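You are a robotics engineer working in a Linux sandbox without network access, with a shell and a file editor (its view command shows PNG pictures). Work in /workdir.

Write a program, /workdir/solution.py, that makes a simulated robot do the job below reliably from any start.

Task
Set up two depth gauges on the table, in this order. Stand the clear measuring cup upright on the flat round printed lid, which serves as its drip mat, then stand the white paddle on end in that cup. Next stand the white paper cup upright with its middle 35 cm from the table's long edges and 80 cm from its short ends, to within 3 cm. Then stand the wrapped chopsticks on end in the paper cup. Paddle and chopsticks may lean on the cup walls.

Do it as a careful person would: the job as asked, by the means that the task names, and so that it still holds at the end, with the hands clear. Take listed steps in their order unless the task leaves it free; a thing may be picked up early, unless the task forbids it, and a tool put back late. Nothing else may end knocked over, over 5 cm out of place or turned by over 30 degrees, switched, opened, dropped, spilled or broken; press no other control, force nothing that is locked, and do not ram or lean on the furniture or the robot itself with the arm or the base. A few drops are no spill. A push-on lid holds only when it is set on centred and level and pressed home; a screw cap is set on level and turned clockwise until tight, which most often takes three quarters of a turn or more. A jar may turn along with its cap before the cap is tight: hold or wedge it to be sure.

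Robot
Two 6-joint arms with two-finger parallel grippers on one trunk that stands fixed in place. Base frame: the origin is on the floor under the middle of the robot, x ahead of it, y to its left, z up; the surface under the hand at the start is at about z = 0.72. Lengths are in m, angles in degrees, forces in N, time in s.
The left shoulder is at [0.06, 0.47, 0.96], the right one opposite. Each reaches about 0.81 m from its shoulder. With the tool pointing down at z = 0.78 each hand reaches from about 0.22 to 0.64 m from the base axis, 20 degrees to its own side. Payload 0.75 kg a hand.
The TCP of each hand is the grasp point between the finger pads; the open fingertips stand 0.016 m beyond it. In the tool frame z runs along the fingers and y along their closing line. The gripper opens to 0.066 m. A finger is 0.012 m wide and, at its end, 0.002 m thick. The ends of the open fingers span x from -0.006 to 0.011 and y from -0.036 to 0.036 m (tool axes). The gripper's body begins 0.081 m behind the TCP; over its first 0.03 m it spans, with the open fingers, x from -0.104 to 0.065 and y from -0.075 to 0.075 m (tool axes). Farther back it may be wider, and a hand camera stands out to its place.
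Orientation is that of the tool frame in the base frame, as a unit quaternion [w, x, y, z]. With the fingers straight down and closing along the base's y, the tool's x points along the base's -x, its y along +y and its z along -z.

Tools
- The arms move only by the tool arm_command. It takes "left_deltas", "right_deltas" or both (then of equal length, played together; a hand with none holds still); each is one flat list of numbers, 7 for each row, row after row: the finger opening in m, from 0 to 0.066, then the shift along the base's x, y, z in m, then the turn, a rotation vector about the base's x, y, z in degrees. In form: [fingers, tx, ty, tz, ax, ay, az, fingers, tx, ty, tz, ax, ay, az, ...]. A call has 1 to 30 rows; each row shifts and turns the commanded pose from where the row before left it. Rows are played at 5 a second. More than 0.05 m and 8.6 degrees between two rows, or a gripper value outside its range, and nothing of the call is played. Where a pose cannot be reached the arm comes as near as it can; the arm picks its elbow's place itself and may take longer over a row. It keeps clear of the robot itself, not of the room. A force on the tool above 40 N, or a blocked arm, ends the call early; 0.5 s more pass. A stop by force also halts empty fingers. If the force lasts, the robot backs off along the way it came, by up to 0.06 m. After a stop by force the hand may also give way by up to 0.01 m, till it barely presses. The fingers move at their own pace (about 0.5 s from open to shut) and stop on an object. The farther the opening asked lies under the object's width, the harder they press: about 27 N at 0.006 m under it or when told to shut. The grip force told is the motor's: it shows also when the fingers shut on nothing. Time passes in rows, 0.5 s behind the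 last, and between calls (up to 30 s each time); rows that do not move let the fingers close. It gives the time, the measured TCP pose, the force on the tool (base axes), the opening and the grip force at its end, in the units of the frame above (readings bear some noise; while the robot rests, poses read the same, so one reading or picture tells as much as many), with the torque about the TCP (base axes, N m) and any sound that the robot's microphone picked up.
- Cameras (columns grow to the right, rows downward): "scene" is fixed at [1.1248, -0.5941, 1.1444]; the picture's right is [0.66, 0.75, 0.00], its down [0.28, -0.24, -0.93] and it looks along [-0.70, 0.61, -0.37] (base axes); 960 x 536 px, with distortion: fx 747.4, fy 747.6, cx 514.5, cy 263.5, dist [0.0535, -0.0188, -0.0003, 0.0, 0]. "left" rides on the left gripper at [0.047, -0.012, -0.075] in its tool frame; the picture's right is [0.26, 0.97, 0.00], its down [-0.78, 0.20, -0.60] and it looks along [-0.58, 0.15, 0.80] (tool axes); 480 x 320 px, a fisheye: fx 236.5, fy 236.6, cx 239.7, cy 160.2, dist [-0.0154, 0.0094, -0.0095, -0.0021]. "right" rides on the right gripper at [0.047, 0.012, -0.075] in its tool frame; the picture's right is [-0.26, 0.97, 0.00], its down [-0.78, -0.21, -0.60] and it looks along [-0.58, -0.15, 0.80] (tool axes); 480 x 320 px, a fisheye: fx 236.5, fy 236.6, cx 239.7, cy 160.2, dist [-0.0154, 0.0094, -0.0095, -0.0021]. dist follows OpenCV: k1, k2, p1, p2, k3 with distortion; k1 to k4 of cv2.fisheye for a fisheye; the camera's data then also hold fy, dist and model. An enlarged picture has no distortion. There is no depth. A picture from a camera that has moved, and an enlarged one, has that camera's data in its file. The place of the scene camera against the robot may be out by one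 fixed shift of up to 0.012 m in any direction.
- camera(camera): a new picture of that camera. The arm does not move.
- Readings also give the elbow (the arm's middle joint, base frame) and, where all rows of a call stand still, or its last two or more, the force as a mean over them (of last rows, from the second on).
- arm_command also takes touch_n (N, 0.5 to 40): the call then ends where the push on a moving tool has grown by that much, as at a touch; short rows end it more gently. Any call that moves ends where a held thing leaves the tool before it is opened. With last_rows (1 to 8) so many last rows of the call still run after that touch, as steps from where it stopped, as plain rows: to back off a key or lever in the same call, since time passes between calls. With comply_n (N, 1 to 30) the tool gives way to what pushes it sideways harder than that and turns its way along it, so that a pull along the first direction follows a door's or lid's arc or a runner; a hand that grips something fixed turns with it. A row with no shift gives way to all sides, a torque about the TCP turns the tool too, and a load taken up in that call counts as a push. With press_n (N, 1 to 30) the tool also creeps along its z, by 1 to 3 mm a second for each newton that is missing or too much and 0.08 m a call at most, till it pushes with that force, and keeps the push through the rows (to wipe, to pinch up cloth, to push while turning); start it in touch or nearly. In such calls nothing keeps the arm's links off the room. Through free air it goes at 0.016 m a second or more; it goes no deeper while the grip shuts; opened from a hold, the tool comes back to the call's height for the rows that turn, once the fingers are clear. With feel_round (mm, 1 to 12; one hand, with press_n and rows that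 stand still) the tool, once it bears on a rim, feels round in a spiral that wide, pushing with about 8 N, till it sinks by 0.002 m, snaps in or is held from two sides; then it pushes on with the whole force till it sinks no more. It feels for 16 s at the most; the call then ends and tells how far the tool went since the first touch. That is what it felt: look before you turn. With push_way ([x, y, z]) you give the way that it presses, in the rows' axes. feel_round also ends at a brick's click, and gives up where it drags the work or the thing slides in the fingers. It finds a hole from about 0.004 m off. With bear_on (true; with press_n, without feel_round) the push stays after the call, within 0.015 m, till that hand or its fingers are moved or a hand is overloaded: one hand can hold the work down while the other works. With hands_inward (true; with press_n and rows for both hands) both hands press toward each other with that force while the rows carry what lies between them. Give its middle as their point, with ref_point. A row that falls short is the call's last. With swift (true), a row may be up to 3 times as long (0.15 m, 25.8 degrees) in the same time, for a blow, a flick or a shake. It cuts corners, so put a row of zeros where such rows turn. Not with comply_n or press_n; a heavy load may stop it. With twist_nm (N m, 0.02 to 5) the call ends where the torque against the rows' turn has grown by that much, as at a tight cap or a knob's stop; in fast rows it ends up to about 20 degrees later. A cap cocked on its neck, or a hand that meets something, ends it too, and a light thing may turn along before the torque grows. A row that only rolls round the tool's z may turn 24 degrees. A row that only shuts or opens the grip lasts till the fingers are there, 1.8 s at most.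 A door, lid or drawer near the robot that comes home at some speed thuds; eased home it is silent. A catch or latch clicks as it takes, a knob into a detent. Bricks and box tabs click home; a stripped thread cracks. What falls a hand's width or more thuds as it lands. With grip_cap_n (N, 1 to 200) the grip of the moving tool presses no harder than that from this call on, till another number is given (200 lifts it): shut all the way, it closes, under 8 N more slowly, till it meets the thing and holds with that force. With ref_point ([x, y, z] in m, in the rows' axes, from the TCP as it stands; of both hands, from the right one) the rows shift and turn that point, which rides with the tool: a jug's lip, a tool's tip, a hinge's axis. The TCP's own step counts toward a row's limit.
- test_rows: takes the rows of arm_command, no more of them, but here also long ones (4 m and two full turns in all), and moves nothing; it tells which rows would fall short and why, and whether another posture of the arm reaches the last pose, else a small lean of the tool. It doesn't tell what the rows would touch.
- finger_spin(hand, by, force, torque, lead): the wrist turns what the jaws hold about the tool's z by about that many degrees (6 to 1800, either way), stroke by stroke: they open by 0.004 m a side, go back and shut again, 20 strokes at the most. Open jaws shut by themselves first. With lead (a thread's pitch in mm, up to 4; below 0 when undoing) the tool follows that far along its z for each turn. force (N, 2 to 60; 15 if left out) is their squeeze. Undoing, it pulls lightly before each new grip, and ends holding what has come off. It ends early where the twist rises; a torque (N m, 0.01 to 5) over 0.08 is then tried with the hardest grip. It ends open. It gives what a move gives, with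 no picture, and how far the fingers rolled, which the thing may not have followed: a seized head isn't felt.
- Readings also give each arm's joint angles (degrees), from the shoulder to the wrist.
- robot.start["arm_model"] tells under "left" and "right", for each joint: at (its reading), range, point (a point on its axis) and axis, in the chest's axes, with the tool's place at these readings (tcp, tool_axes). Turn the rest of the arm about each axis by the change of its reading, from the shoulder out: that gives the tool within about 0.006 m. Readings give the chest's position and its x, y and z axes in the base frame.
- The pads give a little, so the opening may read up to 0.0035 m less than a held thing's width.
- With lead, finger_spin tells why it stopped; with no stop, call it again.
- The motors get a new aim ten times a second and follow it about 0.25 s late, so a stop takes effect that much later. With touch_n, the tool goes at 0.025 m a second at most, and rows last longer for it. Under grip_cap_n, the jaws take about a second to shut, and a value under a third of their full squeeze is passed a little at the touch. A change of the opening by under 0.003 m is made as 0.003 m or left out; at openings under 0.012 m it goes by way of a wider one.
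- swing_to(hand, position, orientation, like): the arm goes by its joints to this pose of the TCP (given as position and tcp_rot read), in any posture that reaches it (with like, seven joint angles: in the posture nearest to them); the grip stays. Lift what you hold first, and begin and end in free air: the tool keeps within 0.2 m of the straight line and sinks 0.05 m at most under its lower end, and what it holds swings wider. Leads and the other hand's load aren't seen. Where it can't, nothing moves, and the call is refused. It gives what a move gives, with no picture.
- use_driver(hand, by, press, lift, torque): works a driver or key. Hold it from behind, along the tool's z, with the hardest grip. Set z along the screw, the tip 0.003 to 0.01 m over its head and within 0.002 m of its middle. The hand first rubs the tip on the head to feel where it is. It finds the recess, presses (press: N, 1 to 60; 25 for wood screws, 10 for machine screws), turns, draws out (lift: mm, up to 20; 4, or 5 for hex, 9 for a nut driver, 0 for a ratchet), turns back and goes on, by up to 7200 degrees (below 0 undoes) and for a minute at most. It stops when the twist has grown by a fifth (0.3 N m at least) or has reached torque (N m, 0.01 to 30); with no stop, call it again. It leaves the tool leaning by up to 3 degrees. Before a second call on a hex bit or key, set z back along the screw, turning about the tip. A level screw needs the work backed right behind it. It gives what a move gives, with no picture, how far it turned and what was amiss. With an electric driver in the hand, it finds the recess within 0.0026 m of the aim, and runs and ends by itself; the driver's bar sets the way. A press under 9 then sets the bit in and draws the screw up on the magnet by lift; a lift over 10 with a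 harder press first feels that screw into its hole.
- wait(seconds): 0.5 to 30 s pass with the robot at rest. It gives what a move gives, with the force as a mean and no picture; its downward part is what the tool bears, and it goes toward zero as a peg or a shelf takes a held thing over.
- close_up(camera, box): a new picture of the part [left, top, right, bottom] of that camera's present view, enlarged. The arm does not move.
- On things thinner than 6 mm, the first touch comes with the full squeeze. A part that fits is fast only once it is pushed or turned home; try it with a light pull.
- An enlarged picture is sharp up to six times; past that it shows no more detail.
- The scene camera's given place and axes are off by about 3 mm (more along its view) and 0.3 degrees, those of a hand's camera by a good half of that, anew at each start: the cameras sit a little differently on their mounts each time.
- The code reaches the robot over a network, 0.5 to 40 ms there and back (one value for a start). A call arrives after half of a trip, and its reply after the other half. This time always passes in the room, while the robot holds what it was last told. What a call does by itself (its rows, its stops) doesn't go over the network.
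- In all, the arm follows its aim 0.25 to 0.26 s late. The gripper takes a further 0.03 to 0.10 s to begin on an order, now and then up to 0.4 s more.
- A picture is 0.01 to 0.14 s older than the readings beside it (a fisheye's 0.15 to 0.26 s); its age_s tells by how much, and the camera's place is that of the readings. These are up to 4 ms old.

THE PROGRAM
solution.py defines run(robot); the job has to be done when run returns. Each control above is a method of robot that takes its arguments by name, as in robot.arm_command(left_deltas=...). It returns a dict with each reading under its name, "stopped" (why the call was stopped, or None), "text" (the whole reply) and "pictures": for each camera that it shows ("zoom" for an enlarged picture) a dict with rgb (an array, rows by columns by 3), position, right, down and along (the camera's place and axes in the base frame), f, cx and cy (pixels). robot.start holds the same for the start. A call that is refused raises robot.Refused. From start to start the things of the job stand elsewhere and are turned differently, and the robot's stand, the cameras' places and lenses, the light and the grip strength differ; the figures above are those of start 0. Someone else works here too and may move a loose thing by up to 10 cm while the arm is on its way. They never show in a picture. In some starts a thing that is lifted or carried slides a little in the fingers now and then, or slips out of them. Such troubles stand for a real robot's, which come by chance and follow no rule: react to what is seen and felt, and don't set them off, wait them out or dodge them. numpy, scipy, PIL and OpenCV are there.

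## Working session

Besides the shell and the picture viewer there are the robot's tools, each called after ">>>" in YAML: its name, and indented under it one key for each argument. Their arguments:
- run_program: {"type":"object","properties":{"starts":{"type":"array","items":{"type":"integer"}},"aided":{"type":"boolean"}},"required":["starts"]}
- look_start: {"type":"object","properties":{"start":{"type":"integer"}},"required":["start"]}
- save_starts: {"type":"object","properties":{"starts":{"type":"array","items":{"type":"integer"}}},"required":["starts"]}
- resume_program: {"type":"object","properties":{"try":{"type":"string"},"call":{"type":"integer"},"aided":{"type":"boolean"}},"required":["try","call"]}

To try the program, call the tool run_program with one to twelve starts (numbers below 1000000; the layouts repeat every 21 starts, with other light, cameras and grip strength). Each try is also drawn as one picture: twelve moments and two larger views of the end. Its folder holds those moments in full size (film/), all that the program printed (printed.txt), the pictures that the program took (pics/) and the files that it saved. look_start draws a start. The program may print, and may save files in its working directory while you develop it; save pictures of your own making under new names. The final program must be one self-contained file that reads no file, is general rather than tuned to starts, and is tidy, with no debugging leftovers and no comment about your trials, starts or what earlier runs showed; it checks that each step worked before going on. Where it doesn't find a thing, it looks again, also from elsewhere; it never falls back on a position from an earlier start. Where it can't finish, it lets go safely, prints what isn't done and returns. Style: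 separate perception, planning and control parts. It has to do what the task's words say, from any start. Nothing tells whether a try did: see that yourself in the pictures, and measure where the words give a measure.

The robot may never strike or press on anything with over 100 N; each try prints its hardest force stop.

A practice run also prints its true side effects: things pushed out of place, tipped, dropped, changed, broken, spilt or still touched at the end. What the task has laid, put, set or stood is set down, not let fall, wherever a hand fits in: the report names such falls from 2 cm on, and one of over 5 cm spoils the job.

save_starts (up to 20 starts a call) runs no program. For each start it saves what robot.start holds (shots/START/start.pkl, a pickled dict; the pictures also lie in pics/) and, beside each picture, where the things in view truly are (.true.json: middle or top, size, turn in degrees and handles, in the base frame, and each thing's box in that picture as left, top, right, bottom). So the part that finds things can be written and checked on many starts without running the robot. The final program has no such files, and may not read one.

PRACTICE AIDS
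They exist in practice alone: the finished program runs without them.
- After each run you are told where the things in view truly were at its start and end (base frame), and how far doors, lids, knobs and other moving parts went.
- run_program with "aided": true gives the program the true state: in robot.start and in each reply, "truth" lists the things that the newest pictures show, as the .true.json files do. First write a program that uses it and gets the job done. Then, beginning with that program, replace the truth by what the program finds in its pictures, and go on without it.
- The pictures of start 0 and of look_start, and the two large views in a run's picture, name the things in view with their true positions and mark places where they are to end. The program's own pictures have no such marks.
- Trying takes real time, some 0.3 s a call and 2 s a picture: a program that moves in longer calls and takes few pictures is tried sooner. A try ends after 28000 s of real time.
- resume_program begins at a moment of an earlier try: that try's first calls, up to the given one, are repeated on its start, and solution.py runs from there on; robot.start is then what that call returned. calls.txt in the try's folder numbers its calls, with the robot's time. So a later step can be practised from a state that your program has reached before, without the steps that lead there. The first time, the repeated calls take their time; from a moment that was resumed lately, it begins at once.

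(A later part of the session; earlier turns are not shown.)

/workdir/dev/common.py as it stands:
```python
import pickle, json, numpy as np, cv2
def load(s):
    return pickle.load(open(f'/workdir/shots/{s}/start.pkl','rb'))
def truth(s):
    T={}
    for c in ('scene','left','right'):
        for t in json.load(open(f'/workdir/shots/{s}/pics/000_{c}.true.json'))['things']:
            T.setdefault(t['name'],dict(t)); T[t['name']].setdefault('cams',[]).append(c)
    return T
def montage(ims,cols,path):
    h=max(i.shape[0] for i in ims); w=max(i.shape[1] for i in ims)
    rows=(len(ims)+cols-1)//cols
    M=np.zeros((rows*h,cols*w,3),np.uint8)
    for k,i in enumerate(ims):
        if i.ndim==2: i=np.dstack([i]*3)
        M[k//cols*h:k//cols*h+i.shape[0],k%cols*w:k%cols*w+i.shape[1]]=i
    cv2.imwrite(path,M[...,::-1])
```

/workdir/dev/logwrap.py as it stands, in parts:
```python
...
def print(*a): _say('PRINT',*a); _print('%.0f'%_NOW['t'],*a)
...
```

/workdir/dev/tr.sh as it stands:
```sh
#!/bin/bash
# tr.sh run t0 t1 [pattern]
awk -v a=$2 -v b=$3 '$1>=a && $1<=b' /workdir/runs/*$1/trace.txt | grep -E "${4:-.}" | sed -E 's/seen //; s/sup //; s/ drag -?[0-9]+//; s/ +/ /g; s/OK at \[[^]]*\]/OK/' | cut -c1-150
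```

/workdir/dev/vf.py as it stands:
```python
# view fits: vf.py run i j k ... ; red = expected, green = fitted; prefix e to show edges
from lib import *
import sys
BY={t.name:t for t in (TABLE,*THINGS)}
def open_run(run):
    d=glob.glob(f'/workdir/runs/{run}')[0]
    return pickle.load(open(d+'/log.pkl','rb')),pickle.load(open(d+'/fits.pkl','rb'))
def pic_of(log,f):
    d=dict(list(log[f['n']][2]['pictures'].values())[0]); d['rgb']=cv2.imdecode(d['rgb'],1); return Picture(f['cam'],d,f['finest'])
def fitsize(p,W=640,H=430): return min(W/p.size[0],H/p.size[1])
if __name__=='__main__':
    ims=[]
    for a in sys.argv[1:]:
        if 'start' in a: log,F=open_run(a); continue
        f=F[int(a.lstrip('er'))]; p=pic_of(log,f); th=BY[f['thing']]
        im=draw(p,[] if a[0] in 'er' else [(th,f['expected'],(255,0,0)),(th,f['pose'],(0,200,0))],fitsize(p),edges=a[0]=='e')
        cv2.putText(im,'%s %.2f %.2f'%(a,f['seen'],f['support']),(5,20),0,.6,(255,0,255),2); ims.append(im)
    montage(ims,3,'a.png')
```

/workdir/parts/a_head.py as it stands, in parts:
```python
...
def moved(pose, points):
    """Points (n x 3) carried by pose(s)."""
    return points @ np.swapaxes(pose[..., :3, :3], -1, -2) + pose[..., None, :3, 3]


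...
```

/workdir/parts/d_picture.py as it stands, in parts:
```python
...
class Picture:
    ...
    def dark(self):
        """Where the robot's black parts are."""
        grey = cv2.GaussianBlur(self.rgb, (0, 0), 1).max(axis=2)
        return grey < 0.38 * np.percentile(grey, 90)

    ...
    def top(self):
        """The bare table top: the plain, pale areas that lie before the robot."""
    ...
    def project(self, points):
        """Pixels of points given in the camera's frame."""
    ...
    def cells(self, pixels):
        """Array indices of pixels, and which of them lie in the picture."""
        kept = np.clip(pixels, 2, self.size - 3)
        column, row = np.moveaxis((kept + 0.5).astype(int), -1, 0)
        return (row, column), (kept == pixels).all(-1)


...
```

```bash
cd /workdir/dev && cat lib.py ed.py; cat ../runs/010_start111/printed.txt; tail -60 ../runs/010_start111/trace.txt | cut -c1-170
```

```text
import glob,os
for _f in sorted(glob.glob('/workdir/parts/*.py')): exec(compile(open(_f).read(),_f,'exec'),globals())
from common import *
np.set_printoptions(precision=1,suppress=True,linewidth=220,sign=' ',floatmode='fixed')
NAMES={'measuring cup':MEASURING_CUP,'paper cup':PAPER_CUP,'moulded cup lid':LID,'mixing paddle':PADDLE,'wrapped chopsticks':CHOPSTICKS,'first drawing table':TABLE}
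def true_poses(T):
    if isinstance(T,list): T={t['name']:t for t in T}
    out={}
    for n,t in T.items():
        if n in NAMES:
            c=t.get('centre',t.get('top')); th=NAMES[n]
            out[th]=shift(c[0],c[1],t['foot_top_z'][0] if 'foot_top_z' in t else .72)@turn(Z,(0 if th is TABLE else t['yaw'])*DEG)
    return out
def draw(pic,items,scale=1,edges=True):
    im=np.uint8(pic.rgb).copy()
    if edges: im[pic.edges[0]]=(0,0,255)
    im=cv2.resize(im,None,fx=scale,fy=scale,interpolation=cv2.INTER_NEAREST if edges else cv2.INTER_LINEAR)
    for th,rel,col in items:
        px=pic.project(moved(rel,th.outline(np.linalg.inv(rel)[:3,3])[0]))
        for p in px:
            if np.abs(p).max()<5000: cv2.circle(im,tuple(int(round(v)) for v in (p+.5)*scale-.5),1,col,-1)
    return im
def read_q(L,r,side):
    w,x,y,z=r[side+'_tcp_rot']; T=shift(*r[side+'_position']); T[:3,:3]=Rotation.from_quat([x,y,z,w]).as_matrix()
    return L[side].solve(T)
MM=np.array([1000]*3+[1/DEG]*3)
def sub(path,a,b):
    import glob
    path=glob.glob('/workdir/parts/%s_*.py'%path)[0] if len(path)==1 else path
    s=open(path).read(); assert s.count(a)==1,(path,a,s.count(a)); open(path,'w').write(s.replace(a,b))
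def cut(path,a,b,new):
    import glob
    path=glob.glob('/workdir/parts/%s_*.py'%path)[0] if len(path)==1 else path
    s=open(path).read(); assert s.count(a)==1,(path,a,s.count(a)); i=s.index(a); j=s.index(b,i+1) if b else len(s); open(path,'w').write(s[:i]+new+s[j:])
105 Setback: the paddle slipped out of the fingers.
141 Setback: there is no clear way for the right hand.
279 Setback: neither hand can bring the chopsticks to the paper cup.
279 Setback: neither hand can bring the chopsticks to the paper cup.
279 Setback: neither hand can bring the chopsticks to the paper cup.
279 Setback: neither hand can bring the chopsticks to the paper cup.
279 Setback: neither hand can bring the chopsticks to the paper cup.
279 Setback: neither hand can bring the chopsticks to the paper cup.
279 Setback: neither hand can bring the chopsticks to the paper cup.
279 Setback: neither hand can bring the chopsticks to the paper cup.
279 Not done: the chopsticks on end in the paper cup.
 278.9 #225    fit355 sw chopst seen 0.48 sup 1.00 sur 0 tint 0.00 [-0 -0 -0 0 -0 0] OK at [0.337 -0.085 0.899] yaw 97 elev -3.1 err [-185.7 -21.2 86.3] tilt 155.5/56
 278.9 #226    fit356 lw table  seen 0.59 sup 0.98 sur 0 tint 0.00 [0 -0 0 -0 0 0] OK at [0.507 -0.050 0.720] err [6.5 -0.5 0.0] tilt 0.0/None sd [2 3]
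 278.9 #227    fit357 rw table  seen 0.49 sup 0.94 sur 0 tint 0.00 [0 0 0 0 -0 0] OK at [0.507 -0.050 0.720] err [6.5 -0.5 0.0] tilt 0.0/None sd [2 3]
 278.9 #227    fit358 rw paper  seen 0.36 sup 0.95 sur 0 tint 1.00 [1 0 0 -0 -0 0] OK at [0.505 -0.056 0.773] err [8.5 -6.7 0.2] tilt 0.0/0
 278.9 #227    fit359 rw measur seen 0.18 sup 0.91 sur 7 tint 0.62 [-18 -2 -0 -0 -0 -0]
 278.9 #227    fit360 rw lid    seen 0.27 sup 0.82 sur 1 tint 0.00 [-5 -3 -0 -0 -0 -0]
 278.9 #227    fit361 rw paddle seen 0.29 sup 0.82 sur 0 tint 1.00 [2 7 0 1 1 -4]
 278.9 #228    fit362 rz paddle seen 0.41 sup 0.83 sur 5 tint 0.92 [8 11 4 -20 -0 0] LOOSE OK at [0.577 -0.186 0.813] yaw 171 elev -44.8 err [13.0 4.6 -10.5] tilt 50.2/58
 278.9 #228 PRINT Setback: neither hand can bring the chopsticks to the paper cup.
 278.9 #228 FREE_HANDS
 278.9 #228 LOCATE
 278.9 #229    fit363 sw paper  seen 0.98 sup 0.92 sur 0 tint 0.75 [-0 -0 -0 -0 0 -0] OK at [0.505 -0.056 0.773] err [8.4 -6.7 0.2] tilt 0.0/0
 278.9 #229    fit364 sw measur seen 0.97 sup 0.74 sur 0 tint 1.00 [-0 -1 -0 -0 0 -0] OK at [0.545 -0.174 0.770] err [8.8 -6.9 0.4] tilt 0.0/0
 278.9 #229    fit365 sw lid    seen 0.71 sup 0.96 sur 0 tint 0.58 [0 0 0 0 -0 0] OK at [0.545 -0.179 0.723] err [9.6 -4.5 1.3] tilt 0.0/0
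 278.9 #229    fit366 sw paddle seen 0.46 sup 0.42 sur 4 tint 0.50 [-0 -26 -13 -17 -8 13]
 278.9 #230    fit367 sz paddle seen 0.21 sup 0.66 sur 2 tint 0.58 [1 -5 -11 12 -3 -1]
 278.9 #230    fit368 sw chopst seen 0.68 sup 1.00 sur 0 tint 0.00 [-0 -0 -0 0 -0 0] OK at [0.337 -0.085 0.899] yaw 97 elev -3.1 err [-185.7 -21.4 86.3] tilt 155.5/56
 278.9 #231    fit369 lw table  seen 0.59 sup 0.98 sur 0 tint 0.00 [0 0 -0 0 -0 -0] OK at [0.507 -0.050 0.720] err [6.5 -0.2 0.0] tilt 0.0/None sd [2 3]
 278.9 #232    fit370 rw table  seen 0.49 sup 0.94 sur 0 tint 0.00 [0 -0 0 0 -0 -0] OK at [0.507 -0.050 0.720] err [6.6 -0.2 0.0] tilt 0.0/None sd [2 3]
 278.9 #232    fit371 rw paper  seen 0.37 sup 0.90 sur 0 tint 1.00 [0 0 0 -0 -0 0] OK at [0.505 -0.056 0.773] err [8.4 -6.7 0.2] tilt 0.0/0
 278.9 #232    fit372 rw measur seen 0.19 sup 0.87 sur 8 tint 0.75 [-18 -10 -0 0 -0 -0]
 278.9 #232    fit373 rw lid    seen 0.26 sup 0.89 sur 0 tint 0.00 [-4 -2 -0 -0 -0 -0]
 278.9 #232    fit374 rw paddle seen 0.35 sup 0.78 sur 7 tint 0.92 [0 -15 -0 13 -7 6] LOOSE OK at [0.582 -0.177 0.813] yaw 169 elev -38.8 err [18.0 13.6 -10.7] tilt 51.6/
 278.9 #232 PRINT Setback: neither hand can bring the chopsticks to the paper cup.
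 278.9 #232 FREE_HANDS
 278.9 #232 LOCATE
 278.9 #233    fit375 sw paper  seen 0.98 sup 0.91 sur 0 tint 0.75 [-0 -0 -0 -0 0 -0] OK at [0.505 -0.056 0.773] err [8.4 -6.7 0.2] tilt 0.0/0
 278.9 #233    fit376 sw measur seen 0.90 sup 0.75 sur 0 tint 1.00 [1 3 0 0 -0 0] LOOSE OK at [0.547 -0.172 0.771] err [11.3 -5.4 0.6] tilt 0.0/0
 278.9 #233    fit377 sw lid    seen 0.70 sup 0.95 sur 0 tint 0.58 [0 0 -0 -0 -0 0] OK at [0.545 -0.179 0.723] err [9.6 -4.5 1.3] tilt 0.0/0
 278.9 #233    fit378 sw paddle seen 0.38 sup 0.74 sur 4 tint 0.50 [-1 -17 -9 -35 -3 8] LOOSE OK at [0.599 -0.185 0.808] yaw -180 elev -30.9 err [34.6 6.0 -16.0] tilt 32.
 278.9 #233    fit379 sw chopst seen 0.68 sup 1.00 sur 0 tint 0.00 [-0 -0 0 0 -0 0] OK at [0.337 -0.086 0.899] yaw 97 elev -3.1 err [-185.7 -21.5 86.2] tilt 155.5/56
 278.9 #233 PRINT Setback: neither hand can bring the chopsticks to the paper cup.
 278.9 #233 FREE_HANDS
 278.9 #233 LOCATE
 278.9 #234    fit380 sw paper  seen 0.95 sup 0.92 sur 0 tint 0.75 [-0 -0 -0 -0 0 -0] OK at [0.505 -0.056 0.773] err [8.4 -6.7 0.2] tilt 0.0/0
 278.9 #234    fit381 sw measur seen 0.97 sup 0.76 sur 0 tint 1.00 [-2 -3 -0 -0 0 -0] LOOSE OK at [0.544 -0.174 0.770] err [7.6 -7.0 0.3] tilt 0.0/0
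 278.9 #234    fit382 sw lid    seen 0.72 sup 0.95 sur 0 tint 0.58 [0 0 0 0 -0 0] OK at [0.545 -0.179 0.723] err [9.7 -4.5 1.3] tilt 0.0/0
 278.9 #234    fit383 sw paddle seen 0.45 sup 0.59 sur 0 tint 0.58 [-1 0 0 1 1 0]
 278.9 #235    fit384 sz paddle seen 0.43 sup 0.34 sur 6 tint 0.75 [1 -16 7 -37 0 4]
 278.9 #235    fit385 sw chopst seen 0.68 sup 1.00 sur 0 tint 0.00 [-0 -0 -0 -0 -0 0] OK at [0.337 -0.086 0.899] yaw 97 elev -3.1 err [-185.8 -21.6 86.2] tilt 155.5/56
 278.9 #236    fit386 lw table  seen 0.59 sup 0.98 sur 0 tint 0.00 [-0 -0 0 -0 0 0] OK at [0.507 -0.050 0.720] err [6.6 -0.1 0.0] tilt 0.0/None sd [2 3]
 278.9 #237    fit387 rw table  seen 0.49 sup 0.94 sur 0 tint 0.00 [0 -0 0 0 -0 -0] OK at [0.507 -0.050 0.720] err [6.6 -0.1 0.0] tilt 0.0/None sd [2 3]
 278.9 #237    fit388 rw paper  seen 0.36 sup 0.98 sur 0 tint 1.00 [0 0 0 -0 -0 0] OK at [0.505 -0.056 0.773] err [8.4 -6.7 0.2] tilt 0.0/0
 278.9 #237    fit389 rw measur seen 0.21 sup 0.87 sur 9 tint 0.88 [-16 -13 -0 0 -0 -0]
 278.9 #237    fit390 rw lid    seen 0.26 sup 0.84 sur 1 tint 0.00 [-4 -3 -0 -0 -0 -0]
 278.9 #237    fit391 rw paddle seen 0.28 sup 0.79 sur 6 tint 1.00 [-0 12 17 38 10 -3]
 278.9 #238    fit392 rz paddle seen 0.34 sup 0.82 sur 5 tint 1.00 [-0 5 12 42 6 -3] LOOSE OK at [0.583 -0.187 0.812] yaw 175 elev -41.0 err [18.6 4.1 -11.7] tilt 59.5/58
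 278.9 #238 PRINT Setback: neither hand can bring the chopsticks to the paper cup.
 278.9 #238 FREE_HANDS
 278.9 #238 FREE_HANDS
 278.9 #238 PRINT Not done: the chopsticks on end in the paper cup.
 278.9 #238 END table at [0.507 -0.050 0.720] err [6.6 -0.0 0.0] tilt 0.0/None
 278.9 #238 END paper cup at [0.505 -0.056 0.773] err [8.4 -6.7 0.2] tilt 0.0/0
 278.9 #238 END measuring cup at [0.544 -0.174 0.770] err [7.6 -7.0 0.3] tilt 0.0/0
 278.9 #238 END lid at [0.545 -0.179 0.723] err [9.7 -4.5 1.3] tilt 0.0/0
 278.9 #238 END paddle at [0.583 -0.187 0.812] yaw 175 elev -41.0 err [18.6 4.1 -11.7] tilt 59.5/58
 278.9 #238 END chopsticks at [0.337 -0.086 0.899] yaw 97 elev -3.1 err [-185.8 -21.6 86.2] tilt 155.5/56
 278.9 #238 left offset [-1.0 0.8 -0.5 4.9 -2.3 1.8] base [-3.2 -11.0 5.4] mount [0.4 -1.2 -1.2 0.1 0.0 -0.0]
 278.9 #238 right offset [1.1 -0.3 -0.9 -2.1 -0.8 0.2] base [5.9 -7.1 -5.9] mount [0.3 1.8 1.3 -0.1 -0.0 -0.0]
 278.9 #238 scene [0.1 7.6 4.3 0.1 -0.1 -0.0] cpu 118
```

```bash
cd /workdir/dev && ./tr.sh 010_start111 215 279 "chop|move|fingers|PLA|PICK|PRINT|SEARCH" | head -70
```

```text
 222.3 #145 move r to [0.329 -0.549 1.031] q [-17 -14 107 4 90 -16] off [1.8 4.1 18.7] 2.4deg F [12 -3 6] w 0.0657
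 226.4 #146 move l to [0.288 0.274 0.795] q [-38 13 133 -5 36 20] off [-2.2 -0.6 0.1] 0.2deg F [2 -1 7] w 0.0660
 226.4 #147 fit200 lw chopst 1.00 0.90 sur 3 tint 1.00 [5 1 4 0 0 -0] OK yaw -60 elev 0.0 err [7.5 -3.1 0.0] tilt 0.0/0
 226.4 #148 fit201 sw chopst 1.00 0.78 sur 0 tint 1.00 [0 0 0 -0 0 0] OK yaw -60 elev 0.0 err [7.5 -3.1 -0.0] tilt 0.0/0
 229.9 #149 move l to [0.289 0.273 0.761] q [-38 19 132 -5 31 21] off [0.7 -0.5 -0.2] 0.5deg F [-9 6 5] w 0.0660
 229.9 #150 fit203 lw chopst 1.00 0.88 sur 1 tint 1.00 [0 -1 2 0 -0 -0] OK yaw -60 elev 0.0 err [7.4 -3.1 0.0] tilt 0.0/0
 229.9 #151 fit204 sw chopst 1.00 0.71 sur 0 tint 1.00 [0 0 -0 -0 -0 0] OK yaw -60 elev 0.0 err [7.4 -3.1 0.0] tilt 0.0/0
 233.0 #152 move l to [0.289 0.273 0.743] q [-38 23 132 -5 28 19] off [-1.5 -0.5 0.0] 0.5deg F [3 -2 7] w 0.0439
 234.3 #153 move l to [0.289 0.273 0.740] q [-38 23 132 -5 27 20] off [0.2 0.1 0.2] 0.1deg F [1 -2 7] w 0.0439
 235.7 #154 move l to [0.289 0.273 0.737] q [-38 24 132 -5 27 20] off [-0.9 1.4 -0.6] 0.4deg F [-1 -0 6] w 0.0439
 237.0 #155 move l to [0.289 0.273 0.733] q [-38 24 132 -5 26 20] off [0.0 0.5 2.2] 0.1deg F [-4 4 18] w 0.0439
 238.6 #156 fingers l 0 -> 0.0109 33.6
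 240.5 #157 move l to [0.290 0.272 0.766] q [-38 18 132 -4 31 20] off [-0.8 2.1 -2.3] 0.5deg F [4 -4 -12] w 0.0109
 240.5 #158 fit207 lw chopst 0.56 0.87 sur 0 tint 1.00 [-2 -2 -0 0 1 -1] OK yaw -61 elev -1.0 err [4.5 -3.5 -0.5] tilt 1.0/0
 240.5 #159 fit208 sw chopst 1.00 0.78 sur 1 tint 0.92 [3 1 2 1 -3 1] OK yaw -61 elev 0.9 err [4.8 -2.6 0.6] tilt 1.1/0
 240.5 #159 PLACE
 248.3 #160 move l to [0.544 -0.077 1.023] q [-52 50 42 36 37 132] off [3.6 -3.4 -17.5] 3.0deg F [-18 22 -2] w 0.0109
 248.3 #161 fit213 lw chopst 0.50 0.87 sur 0 tint 1.00 [1 1 -4 0 3 1] OK yaw 148 elev -64.7 err [6.4 -4.9 -0.8] tilt 64.7/66
 248.3 #162 fit215 sw chopst 1.00 0.88 sur 1 tint 1.00 [1 1 -0 1 1 -0] OK yaw 147 elev -65.2 err [6.3 -4.9 -1.6] tilt 65.3/66
 252.0 #163 move l to [0.544 -0.078 1.014] q [-52 48 43 33 38 134] off [2.7 -0.9 -8.8] 0.8deg F [18 -26 -1] w 0.0109
 253.5 #164 move l to [0.544 -0.078 1.014] q [-52 47 44 33 37 133] off [1.3 0.5 0.2] 0.1deg F [21 -29 1] w 0.0109
 253.5 #165 fit221 lw chopst 0.55 0.76 sur 0 tint 1.00 [1 1 -2 0 2 1] OK yaw 151 elev -66.2 err [8.1 -6.4 -3.4] tilt 66.2/65
 253.5 #166 fit223 sw chopst 1.00 0.86 sur 1 tint 1.00 [-1 0 2 1 -1 -0] OK yaw 151 elev -65.8 err [7.7 -6.0 -2.2] tilt 65.8/65
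 259.1 #167 move l to [0.544 -0.077 0.896] q [-52 51 57 55 26 108] off [-6.9 3.6 7.0] 0.8deg F [-8 12 3] w 0.0109
 260.7 #168 move l to [0.545 -0.078 0.895] q [-52 55 51 50 29 114] off [0.6 -1.4 2.0] 0.4deg F [-14 22 3] w 0.0109
 262.0 #169 fingers l 0.044 -> 0.0439 0.1
 266.1 #170 move l to [0.546 -0.079 1.029] q [-52 52 34 28 45 139] off [3.8 -0.4 -13.2] 0.9deg F [-12 18 -6] w 0.0439
 267.5 #171 fingers l 0.066 -> 0.0657 0.1
 267.5 #172 fit230 lw chopst 0.54 0.83 sur 2 tint 1.00 [5 -1 -4 1 -7 0] OK yaw 151 elev -58.7 err [8.8 -7.1 4.6] tilt 58.7/56
 267.5 #174 fit236 sw chopst 0.11 0.69 sur 0 tint 1.00 [0 1 -6 3 -3 -0]
 267.5 #175 fit237 sz chopst 0.12 0.89 sur 0 tint 1.00 [0 1 -5 -1 -3 -0]
 267.5 #176 fit243 lw chopst 0.52 0.87 sur 2 tint 1.00 [3 0 2 1 -4 -0] OK yaw 151 elev -56.5 err [7.9 -6.7 3.6] tilt 56.5/56
 278.9 #178 move l to [0.329 0.549 1.031] q [19 -13 104 -3 94 14] off [-0.3 0.5 30.4] 3.8deg F [13 4 4] w 0.0657
 278.9 #180 fit249 sw chopst 0.28 0.40 sur 0 tint 0.92 [0 -1 -1 4 -0 -0]
 278.9 #181 fit250 sz chopst 0.12 0.88 sur 0 tint 1.00 [0 0 -3 -2 -2 -0]
 278.9 #183 fit257 rw chopst 0.02 0.00 sur 0 tint 0.00 [0 0 -0 -0 -0 -0]
 278.9 #184 fit258 rz chopst 0.00 0.00 sur 0 tint 0.00 [0 0 0 0 0 0]
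 278.9 #186 fit264 sw chopst 0.20 0.40 sur 1 tint 0.92 [1 1 -2 16 -0 0]
 278.9 #187 fit265 sz chopst 0.12 0.88 sur 0 tint 1.00 [0 0 -3 -2 -2 -0]
 278.9 #189 fit272 rw chopst 0.02 0.00 sur 0 tint 0.00 [0 0 -0 -0 -0 -0]
 278.9 #190 fit273 rz chopst 0.00 0.00 sur 0 tint 0.00 [0 0 0 0 0 0]
 278.9 #192 fit279 sw chopst 0.27 0.40 sur 0 tint 0.92 [-0 -1 -1 -0 -0 0]
 278.9 #193 fit280 sz chopst 0.12 0.88 sur 0 tint 1.00 [0 0 -3 -2 -2 -0]
 278.9 #196 fit288 rw chopst 0.04 0.00 sur 0 tint 0.00 [0 0 -0 -0 -0 -0]
 278.9 #197 fit289 rz chopst 0.00 0.00 sur 0 tint 0.00 [0 0 0 0 0 0]
 278.9 #199 fit295 sw chopst 0.21 0.44 sur 0 tint 0.92 [-0 -1 -1 6 -0 -0]
 278.9 #200 fit296 sz chopst 0.12 0.88 sur 0 tint 1.00 [0 0 -3 -2 -2 -0]
 278.9 #203 fit304 rw chopst 0.03 0.45 sur 1 tint 0.00 [1 1 4 -4 -1 -0]
 278.9 #204 fit305 rz chopst 0.01 0.00 sur 0 tint 0.00 [0 0 0 0 0 0]
 278.9 #205 fit306 sw chopst 0.21 0.44 sur 0 tint 0.92 [-0 -1 -1 5 -0 -0]
 278.9 #206 fit307 sz chopst 0.09 0.69 sur 5 tint 1.00 [-28 1 4 0 0 1]
 278.9 #207 fit308 sz chopst 0.38 0.08 sur 0 tint 1.00 [-0 0 0 0 -0 2]
 278.9 #208 fit309 sz chopst 1.00 0.45 sur 3 tint 0.00 [0 -9 5 -0 0 0]
 278.9 #208 fit310 sw chopst 0.48 1.00 sur 24 tint 0.00 [-3 109 167 -144 81 -57] LOOSE OK yaw 92 elev -0.5 err [-187.2 -20.8 85.9] tilt 158.9/56
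 278.9 #208 SEARCH scene ['chopsticks'] missing [] 2.4s
 278.9 #208 PRINT Setback: neither hand can bring the chopsticks to the paper cup.
 278.9 #210 fit316 sw chopst 0.68 1.00 sur 1 tint 0.00 [1 1 0 -3 -1 -6] OK yaw 98 elev -3.3 err [-185.1 -20.4 86.4] tilt 155.4/56
 278.9 #213 PRINT Setback: neither hand can bring the chopsticks to the paper cup.
 278.9 #215 fit329 sw chopst 0.48 1.00 sur 0 tint 0.00 [0 -0 -0 0 -0 1] OK yaw 98 elev -3.2 err [-185.4 -20.7 86.4] tilt 155.5/56
 278.9 #218 PRINT Setback: neither hand can bring the chopsticks to the paper cup.
 278.9 #220 fit342 sw chopst 0.48 1.00 sur 0 tint 0.00 [-0 -0 -0 0 -0 0] OK yaw 98 elev -3.1 err [-185.5 -20.9 86.3] tilt 155.4/56
 278.9 #223 PRINT Setback: neither hand can bring the chopsticks to the paper cup.
 278.9 #225 fit355 sw chopst 0.48 1.00 sur 0 tint 0.00 [-0 -0 -0 0 -0 0] OK yaw 97 elev -3.1 err [-185.7 -21.2 86.3] tilt 155.5/56
 278.9 #228 PRINT Setback: neither hand can bring the chopsticks to the paper cup.
 278.9 #230 fit368 sw chopst 0.68 1.00 sur 0 tint 0.00 [-0 -0 -0 0 -0 0] OK yaw 97 elev -3.1 err [-185.7 -21.4 86.3] tilt 155.5/56
 278.9 #232 PRINT Setback: neither hand can bring the chopsticks to the paper cup.
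 278.9 #233 fit379 sw chopst 0.68 1.00 sur 0 tint 0.00 [-0 -0 0 0 -0 0] OK yaw 97 elev -3.1 err [-185.7 -21.5 86.2] tilt 155.5/56
 278.9 #233 PRINT Setback: neither hand can bring the chopsticks to the paper cup.
 278.9 #235 fit385 sw chopst 0.68 1.00 sur 0 tint 0.00 [-0 -0 -0 -0 -0 0] OK yaw 97 elev -3.1 err [-185.8 -21.6 86.2] tilt 155.5/56
 278.9 #238 PRINT Setback: neither hand can bring the chopsticks to the paper cup.
```

```bash
cd /workdir/dev && grep -hE "fit.*chop" ../runs/010_start107/trace.txt | sed -n 1,200p | awk '$1>195' | sed -E 's/seen //; s/sup //; s/ +/ /g; s/OK at \[[^]]*\]/OK/' | cut -c1-140 | head -50; python3 vf.py 010_start107 189 e189 r189 191 e191 r191
```

```text
 203.2 #127 fit154 rw chopst 0.84 0.92 sur 0 tint 0.83 [-3 -1 -0 -0 -0 -1] OK yaw -64 elev 0.0 err [3.5 -1.9 0.1] tilt 0.0/0
 207.9 #131 fit159 rw chopst 0.94 0.92 sur 0 tint 0.83 [0 1 -0 -0 -0 -1] OK yaw -64 elev 0.0 err [3.6 -2.0 0.1] tilt 0.0/0
 221.3 #140 fit164 rw chopst 0.04 0.87 sur 0 tint 0.00 [-0 -2 -0 0 -0 -1]
 221.3 #141 fit170 sw chopst 1.00 0.94 sur 0 tint 1.00 [0 0 -0 0 -0 0] OK yaw -64 elev 0.0 err [4.1 -1.8 -0.0] tilt 0.0/0
 221.3 #142 fit175 sw chopst 1.00 0.94 sur 0 tint 1.00 [0 0 -0 0 -0 0] OK yaw -64 elev 0.0 err [4.2 -1.8 -0.1] tilt 0.0/0
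 235.0 #145 fit177 lw chopst 0.93 0.95 sur 1 tint 1.00 [-2 -0 1 -0 -0 -0] OK yaw -64 elev 0.0 err [3.9 -1.7 -0.1] tilt 0.0/0
 235.0 #146 fit178 sw chopst 1.00 0.95 sur 0 tint 1.00 [-0 0 -0 0 -0 0] OK yaw -64 elev 0.0 err [3.9 -1.7 -0.1] tilt 0.0/0
 238.0 #148 fit180 lw chopst 1.00 0.96 sur 0 tint 1.00 [-0 -0 0 -0 -0 -0] OK yaw -64 elev 0.0 err [3.8 -1.7 -0.1] tilt 0.0/0
 238.0 #149 fit181 sw chopst 0.98 0.91 sur 0 tint 1.00 [0 1 -0 0 -0 0] OK yaw -64 elev 0.0 err [3.8 -1.7 -0.2] tilt 0.0/0
 249.7 #157 fit183 lw chopst 0.59 0.96 sur 0 tint 1.00 [1 -0 1 -0 -1 1] OK yaw -63 elev 1.0 err [4.6 -3.7 1.6] tilt 1.1/0
 249.7 #158 fit184 sw chopst 0.97 0.86 sur 0 tint 1.00 [-2 -0 -2 0 -0 0] OK yaw -63 elev 0.8 err [4.0 -2.3 0.5] tilt 1.1/0
 256.7 #160 fit189 lw chopst 0.69 0.78 sur 7 tint 0.00 [13 -1 -33 -0 -21 0] LOOSE OK yaw 83 elev 42.6 err [1.0 -26.0 28.5] tilt 137.3/115
 256.7 #161 fit191 sw chopst 1.00 0.79 sur 7 tint 0.00 [9 0 -35 -0 -23 -0] LOOSE OK yaw 84 elev 20.8 err [-0.7 -47.4 55.5] tilt 159.1/115
 265.3 #164 fit197 lw chopst 0.95 0.74 sur 10 tint 0.00 [-19 -4 -7 0 1 1] LOOSE OK yaw 82 elev 64.7 err [-10.1 -83.0 -0.8] tilt 115.3/71
 265.3 #166 fit200 sw chopst 0.61 0.75 sur 24 tint 0.92 [-23 -7 59 -1 28 2] LOOSE OK yaw -9 elev 86.8 err [-7.9 -22.3 -37.0] tilt 89.7/71
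 271.5 #172 fit214 sw chopst 0.99 0.73 sur 1 tint 1.00 [6 -2 -7 -1 -4 0] LOOSE OK yaw 37 elev 85.4 err [-9.9 -31.5 -32.6] tilt 93.1/71
 279.0 #180 fit233 lw chopst 0.75 0.61 sur 3 tint 0.00 [4 -0 -11 0 -8 -1] OK yaw 69 elev 56.5 err [-23.3 -46.0 -12.8] tilt 123.5/94
 279.0 #181 fit235 sw chopst 0.20 0.78 sur 10 tint 0.00 [2 9 30 -0 15 -4]
 279.0 #182 fit236 sz chopst 0.17 0.81 sur 8 tint 0.00 [13 8 -13 -0 -6 -3]
 282.8 #184 fit242 lw chopst 0.81 0.67 sur 5 tint 0.00 [8 -4 -35 1 -16 2] LOOSE OK yaw 67 elev 48.1 err [-37.5 -74.1 -2.8] tilt 131.9/87
 282.8 #186 fit245 sw chopst 0.08 0.34 sur 3 tint 0.00 [2 -5 -21 -0 -9 2]
 282.8 #187 fit246 sz chopst 0.16 0.66 sur 4 tint 0.00 [-4 -5 -7 -0 -3 3]
 294.9 #192 fit253 lw chopst 0.80 0.71 sur 21 tint 0.00 [1 15 66 44 -29 20] LOOSE OK yaw 60 elev 30.0 err [-7.3 -26.0 13.3] tilt 123.2/34
 294.9 #193 fit258 sw chopst 0.68 0.85 sur 13 tint 0.17 [-2 34 18 41 -11 22] LOOSE OK yaw 65 elev 9.5 err [11.3 -2.9 -9.1] tilt 93.0/34
 301.1 #195 fit264 lw chopst 0.73 0.52 sur 9 tint 0.00 [-36 -3 0 -3 -0 3]
 301.1 #196 fit265 lz chopst 0.70 0.49 sur 7 tint 0.00 [-36 -2 0 -1 -0 2]
 301.1 #197 fit266 sw chopst 0.66 0.57 sur 17 tint 0.00 [-18 3 1 2 1 -12]
 301.1 #198 fit267 sz chopst 0.52 0.47 sur 13 tint 0.67 [-6 -16 -1 -4 0 -3]
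 310.0 #200 fit272 sw chopst 0.52 0.61 sur 11 tint 0.17 [-12 -12 -1 -4 0 -1] LOOSE OK yaw 66 elev 11.0 err [14.2 -4.6 -7.7] tilt 97.0/34
 318.0 #202 fit278 lw chopst 0.55 0.50 sur 2 tint 0.00 [-2 10 0 -1 0 2]
 318.0 #203 fit279 lz chopst 0.60 0.44 sur 1 tint 0.00 [-9 -3 1 -0 0 2]
 318.0 #204 fit280 sw chopst 0.63 0.55 sur 2 tint 0.00 [-9 -0 -0 -1 0 -0]
 318.0 #205 fit281 sz chopst 0.82 0.52 sur 8 tint 0.00 [-1 9 -3 -1 -1 -2]
 329.0 #208 fit286 sw chopst 0.70 0.68 sur 1 tint 0.00 [-8 5 -0 -1 0 0] OK yaw 66 elev 10.7 err [13.5 -7.2 -11.6] tilt 98.2/34
 337.7 #211 fit292 lw chopst 0.67 0.46 sur 1 tint 0.00 [-5 -5 0 -0 -0 2]
 337.7 #212 fit293 lz chopst 1.00 0.55 sur 18 tint 0.00 [-59 -6 2 -0 -0 -2]
 337.7 #213 fit294 sw chopst 0.80 0.57 sur 1 tint 0.00 [-9 8 0 -0 0 0]
 337.7 #214 fit295 sz chopst 0.88 0.51 sur 16 tint 0.00 [5 9 -2 -0 -1 -3]
 346.9 #217 fit300 sw chopst 0.82 0.58 sur 2 tint 0.00 [-15 15 0 -0 -0 1]
 346.9 #218 fit301 sz chopst 0.87 0.55 sur 17 tint 0.00 [3 9 -2 -0 -1 -3]
 346.9 #219 fit303 lw chopst 0.07 0.00 sur 0 tint 0.00 [-0 0 0 0 -0 -0]
 346.9 #220 fit304 lz chopst 0.11 0.64 sur 7 tint 0.00 [-9 -28 -0 -0 0 4]
 346.9 #222 fit310 sw chopst 0.81 0.59 sur 2 tint 0.00 [-15 14 0 -0 0 1]
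 346.9 #223 fit311 sz chopst 0.81 0.73 sur 0 tint 1.00 [2 0 0 0 0 0] OK yaw -116 elev 0.0 err [3.6 -24.3 -58.5] tilt 0.0/34
 358.2 #225 fit317 lw chopst 0.87 0.60 sur 0 tint 1.00 [0 1 1 0 0 0] OK yaw -116 elev 0.0 err [4.0 -24.6 -58.3] tilt 0.0/34
 358.2 #226 fit318 sw chopst 0.61 0.55 sur 0 tint 0.58 [-2 -0 -0 0 -0 0]
 358.2 #227 fit319 sz chopst 0.53 0.54 sur 0 tint 0.58 [-6 1 0 0 0 1]
 361.4 #229 fit325 lw chopst 0.89 0.60 sur 1 tint 1.00 [3 -2 1 0 0 -1] LOOSE OK yaw -117 elev 0.0 err [0.7 -26.4 -58.0] tilt 0.0/34
 361.4 #230 fit326 sw chopst 0.46 0.57 sur 2 tint 0.33 [-7 6 0 -0 0 4]
 361.4 #231 fit327 sz chopst 0.37 0.55 sur 0 tint 0.33 [-3 2 0 0 0 1]
```

View /workdir/dev/a.png

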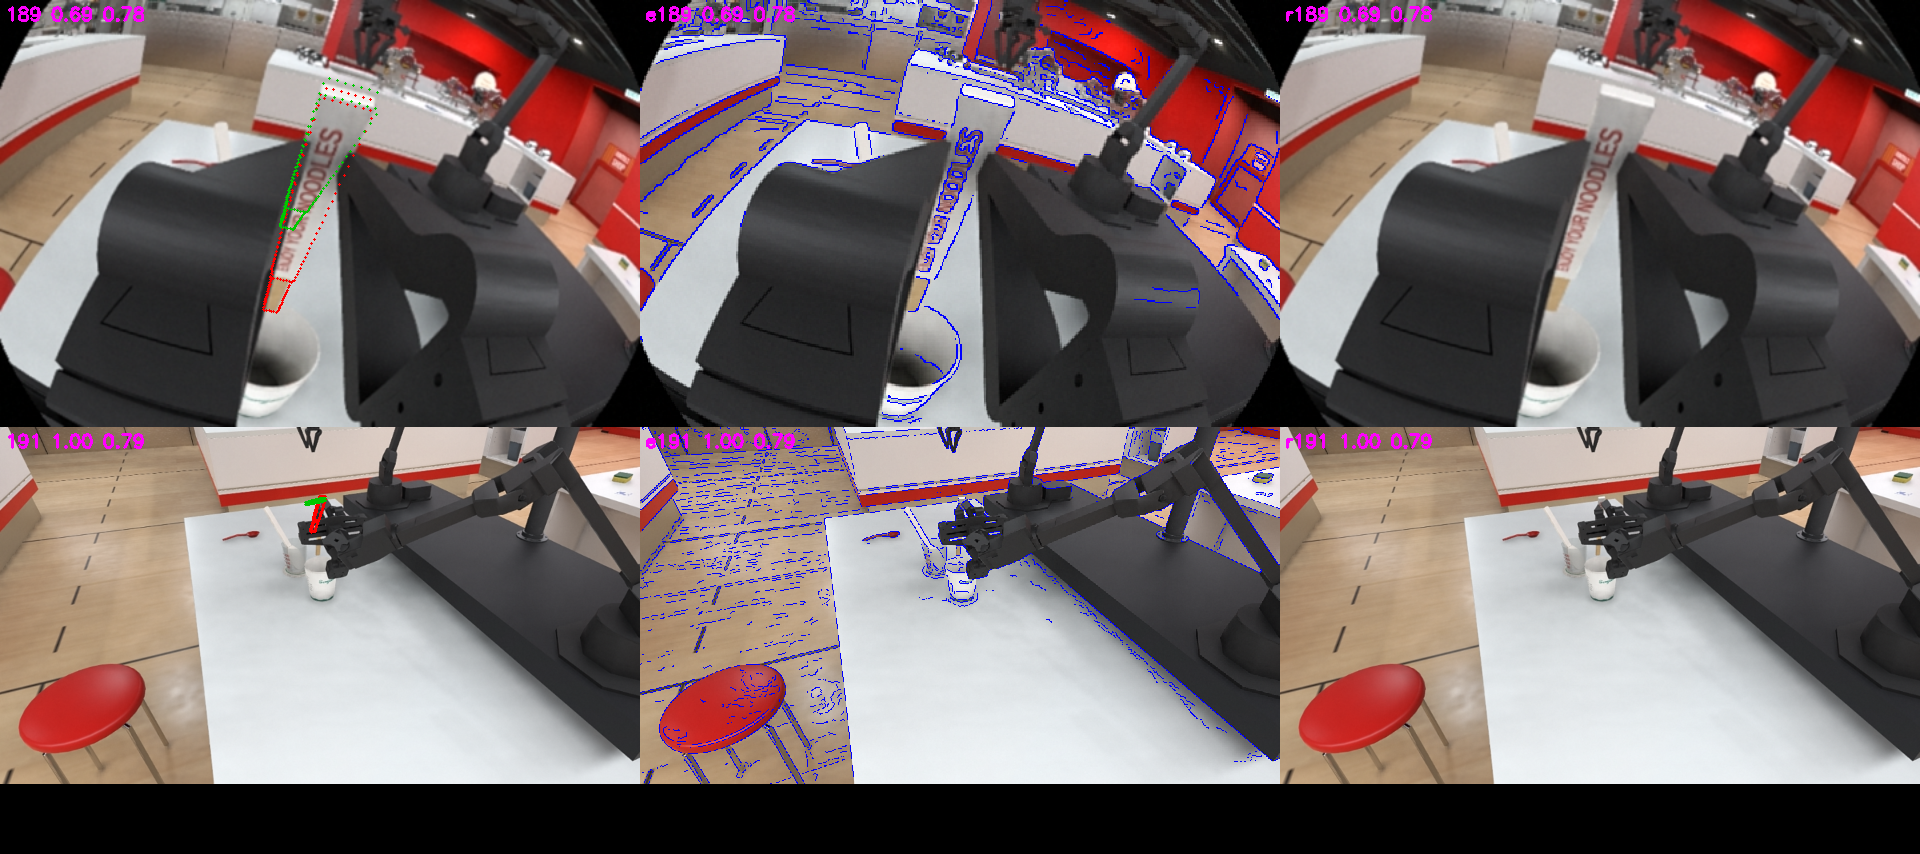

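```bash
cd /workdir/dev && cat > t_tint.py <<'E'
from vf import *
for d in sorted(glob.glob('/workdir/runs/009*')+glob.glob('/workdir/runs/010*')):
    run=os.path.basename(d); log,F=open_run(run); out={}
    for i,f in enumerate(F):
        if f['thing'] not in ('chopsticks','paddle') or not f['ok'] or f['surprise']>3 or f['support']<.75: continue
        key=(f['thing'][:2],f['cam'][0],'H' if f['held'] else '-')
        if len(out.get(key,[]))>=3: continue
        p=pic_of(log,f); th=BY[f['thing']]
        logs=np.log(cv2.GaussianBlur(p.rgb,(0,0),.7)+8); col=np.where(p.dark,np.inf,np.ptp(logs,axis=2)); pale=col<=max(.3,col.min())
        L=logs-np.median(logs[pale][::16],axis=0)
        c,ins=p.cells(p.project(moved(f['pose'],th.tinted))); ok=ins&~p.dark[c]
        if ok.sum()>3: out.setdefault(key,[]).append('%d:%.2f'%(i,np.median((L[c][:,0]-L[c][:,2])[ok])))
    print(run); 
    for k in sorted(out): print('   ',*k,*out[k],end=';')
    print()
E
python3 t_tint.py
```

```text
009_start101
    ch l - 88:0.34 185:0.39 188:0.37;    ch l H 197:0.42 205:0.40;    ch r - 122:-0.08 172:0.33;    ch s - 10:0.40 48:0.15 53:0.15;    ch s H 192:0.16 199:0.41 207:0.43;    pa l - 65:0.07 89:0.04 204:-0.06;    pa l H 71:0.08 77:0.05 83:0.07;    pa r - 13:0.04 19:0.04 99:0.06;    pa r H 116:-0.00;    pa s - 9:0.07 47:-0.01 52:-0.01;    pa s H 72:0.02 78:-0.01 84:-0.01;
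009_start102
    ch l - 198:0.47 205:0.46 235:0.51;    ch l H 212:0.47 218:0.44 226:0.45;    ch r - 106:0.25 110:0.20 148:0.29;    ch s - 11:0.40 46:0.12 51:0.12;    ch s H 213:-0.04 220:0.45 228:0.44;    pa l - 56:0.05 61:0.05 71:0.05;    pa l H 87:0.02 93:0.02;    pa r - 25:-0.03 32:-0.02 40:0.02;    pa r H 115:0.05 119:0.03 125:0.04;    pa s - 9:0.07 57:-0.02 62:-0.02;    pa s H 116:-0.03 121:0.05 127:0.05;
009_start103
    ch l - 189:0.42 226:0.43 233:0.44;    ch l H 240:0.43 246:0.47 254:0.46;    ch r - 140:0.34 144:0.34 161:0.35;    ch s - 10:0.40 42:0.32 47:0.32;    ch s H 211:0.27 241:0.29 248:0.43;    pa l - 49:0.04 52:0.04 73:0.06;    pa l H 55:0.03 61:0.03 67:0.04;    pa r - 81:0.06 85:0.06 124:0.04;    pa r H 94:-0.07 102:-0.06;    pa s - 9:0.07 41:-0.00 46:-0.00;    pa s H 56:0.01 68:-0.01 90:-0.00;
010_start104
    ch l - 189:0.45;    ch l H 196:0.44 202:0.47 210:0.46;    ch r - 104:0.09 112:0.11 120:0.22;    ch s - 18:0.39 47:0.27 52:0.27;    ch s H 204:0.42;    pa l - 54:0.04 57:0.04 78:0.04;    pa l H 60:0.05 66:0.05 72:0.06;    pa r - 88:0.07 94:0.06 121:0.04;    pa r H 100:0.07 105:-0.09 113:-0.06;    pa s - 17:0.07 55:-0.00 58:-0.00;    pa s H 61:-0.01 67:-0.02 73:-0.02;
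010_start105
    ch l - 174:0.43 177:0.44;    ch l H 180:0.44 186:0.34 194:0.41;    ch r - 79:0.37 83:0.31 87:0.36;    ch s - 10:0.37 37:0.13 42:0.11;    ch s H 181:0.12 188:0.11 196:0.17;    pa l - 44:0.05 47:0.05 72:0.06;    pa l H 50:0.05 58:0.04 65:0.04;    pa r - 80:0.05 84:0.00 123:0.06;    pa r H 88:0.07 106:0.06 114:0.02;    pa s - 9:0.06 36:-0.06 41:-0.07;    pa s H 52:0.07 109:-0.02 117:-0.02;
010_start106
    ch l - 63:0.37 93:0.45 206:0.45;    ch l H 220:0.42 226:0.43 234:0.41;    ch r - 73:0.34 80:0.35 189:0.29;    ch s - 10:0.47 38:0.41 43:0.41;    ch s H 221:0.41 228:0.49 236:0.49;    pa l - 46:0.03 49:0.05 64:0.06;    pa l H 52:0.04 56:0.05 60:0.05;    pa r - 109:0.07 115:0.06 142:0.05;    pa r H 121:0.06 126:0.03 133:0.00;    pa s - 9:0.08 37:0.06 42:0.06;    pa s H 53:0.03 57:0.05 128:0.14;
010_start107
    ch l - 177:0.38 180:0.38;    ch l H 183:0.37 363:0.40;    ch r - 154:0.35 159:0.34;    ch s - 10:0.48 42:0.41 47:0.41;    ch s H 184:0.40 344:0.39 350:0.40;    pa l - 52:0.05 58:0.06 80:0.06;    pa l H 64:0.05 69:0.07 74:0.06;    pa r - 21:0.05 28:0.05 90:0.07;    pa r H 102:0.07 114:0.07;    pa s - 9:0.08 41:0.04 46:0.04;    pa s H 70:0.04 103:0.03;
010_start108
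    ch l - 52:0.41 59:0.36 66:0.39;    ch l H 258:0.40 264:0.36 272:0.37;    ch r - 145:0.39 152:0.38 159:0.40;    ch s - 10:0.43 42:0.39 47:0.39;    ch s H 259:0.39 266:0.29 274:0.25;    pa l - 53:0.06 60:0.06 78:0.06;    pa l H 67:0.07 117:0.06 123:0.05;    pa r - 146:0.06 153:0.07 369:0.02;    pa r H 160:0.07 165:-0.02 172:-0.02;    pa s - 9:0.07 41:0.05 46:0.06;    pa s H 68:0.06 161:0.05 167:0.08;
010_start109
    ch l - 161:0.47 164:0.47;    ch l H 167:0.39 173:0.17 181:0.16;    ch r - 148:0.32;    ch s - 10:0.41 41:0.15 46:0.15;    ch s H 168:0.15 175:0.14 183:0.11;    pa l - 53:0.06 74:0.07;    pa l H 57:0.06 63:0.07 68:0.07;    pa r - 86:0.05 110:0.07;    pa r H 90:0.06;    pa s - 9:0.07 40:-0.01 45:-0.02;    pa s H 58:-0.01 64:-0.01 97:0.02;
010_start110
    ch l - 105:0.25 195:0.36 198:0.35;    ch l H 201:0.37 207:0.41 215:0.39;    ch r - 34:0.39 40:0.39 47:0.39;    ch s - 13:0.39 52:0.25 65:0.25;    ch s H 202:0.25 209:0.42 217:0.42;    pa l - 76:0.07 78:0.07 81:0.07;    pa l H 84:0.06 88:0.05 91:0.05;    pa r - 165:0.07;    pa s - 82:-0.01 99:-0.01 107:-0.01;    pa s H 85:-0.00 89:0.00 121:0.01;
010_start111
    ch l - 203:0.48 230:0.43 243:0.42;    ch l H 207:0.48 213:0.46 221:0.46;    ch r - 73:0.35 77:0.35;    ch s - 10:0.40 40:0.38 45:0.37;    ch s H 208:0.39 215:0.52 223:0.52;    pa l - 47:0.06 50:0.06 212:0.06;    pa l H 53:0.06 59:0.06 65:0.05;    pa r - 74:0.05 78:0.06 106:0.04;    pa r H 82:0.04 92:-0.03 99:-0.11;    pa s - 9:0.07 39:0.05 44:0.05;    pa s H 54:0.05 95:0.12 101:0.12;
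```

```bash
cd /workdir/dev && cat > t_white.py <<'E'
from vf import *
for run in ('009_start101','010_start105','010_start109'):
    log,F=open_run(run); out={}
    seen=set()
    for i,f in enumerate(F):
        if f['n'] in seen: continue
        seen.add(f['n']); key=f['cam'][0]+('w' if f['finest']==np.inf else 'z')
        if len(seen)%3 and key[1]=='w': continue
        if len(out.get(key,[]))>=9: continue
        p=pic_of(log,f)
        if p.top.sum()<500: continue
        m=np.median(np.log(p.rgb[p.top]+8),0)
        out.setdefault(key,[]).append('%.2f/%.2f/%d'%(m[0]-m[2],m[1]-m[0],np.exp(m[1])))
    print(run)
    for k in sorted(out): print('   ',k,*out[k])
E
python3 t_white.py; python3 vf.py 010_start109 r173 r175 r168 009_start101 r48 r10 010_start105 r188
```

```text
009_start101
    lw 0.04/0.00/198 0.04/-0.00/237 0.04/-0.01/222 0.04/0.00/207 0.04/0.00/200
    lz 0.05/-0.01/161
    rw 0.03/-0.02/199 0.02/-0.02/199 0.03/-0.02/185 0.03/-0.02/201 0.04/-0.02/193 0.03/-0.02/203 0.03/-0.02/217 0.03/-0.02/181 0.03/-0.02/192
    rz 0.04/-0.02/145 0.03/-0.02/166
    sw 0.07/-0.03/228 0.06/-0.03/232 0.06/-0.03/234 0.07/-0.03/230 0.07/-0.03/230 0.07/-0.03/230 0.07/-0.03/228 0.07/-0.03/225 0.07/-0.03/230
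    sz 0.07/-0.02/170 0.07/-0.03/192 0.07/-0.03/195 0.08/-0.03/200 0.07/-0.03/198
010_start105
    lw -0.12/0.10/196 -0.11/0.08/245 -0.12/0.08/234 -0.13/0.10/214 -0.12/0.09/226
    lz -0.13/0.10/196
    rw -0.04/0.04/230 -0.04/0.04/256 -0.04/0.04/231 -0.04/0.03/234 -0.04/0.03/237 -0.03/0.03/221 -0.04/0.04/221
    rz -0.04/0.03/204 -0.03/0.03/185
    sw -0.12/0.08/217 -0.11/0.08/213 -0.11/0.08/216 -0.11/0.07/218 -0.12/0.08/219 -0.11/0.08/214 -0.11/0.07/217 -0.12/0.08/217 -0.11/0.07/217
    sz -0.12/0.08/185 -0.12/0.08/195 -0.12/0.08/190 -0.11/0.08/199 -0.11/0.08/180 -0.11/0.08/205 -0.11/0.08/196
010_start109
    lw -0.08/0.05/213 -0.08/0.05/227 -0.07/0.05/221 -0.08/0.05/225 0.00/0.00/262
    lz -0.04/0.03/176
    rw -0.06/0.05/196 -0.06/0.05/196 -0.06/0.05/203 -0.06/0.05/218 -0.06/0.05/227 -0.06/0.05/230 -0.06/0.05/207 -0.06/0.05/203
    rz -0.06/0.05/155
    sw -0.06/0.05/221 -0.05/0.05/220 -0.05/0.04/223 -0.05/0.04/223 -0.05/0.04/222 -0.05/0.04/222 -0.05/0.05/222 -0.06/0.05/218 -0.06/0.05/218
    sz -0.06/0.05/172 -0.06/0.05/195 -0.06/0.05/193 -0.05/0.05/191 -0.05/0.05/175
```

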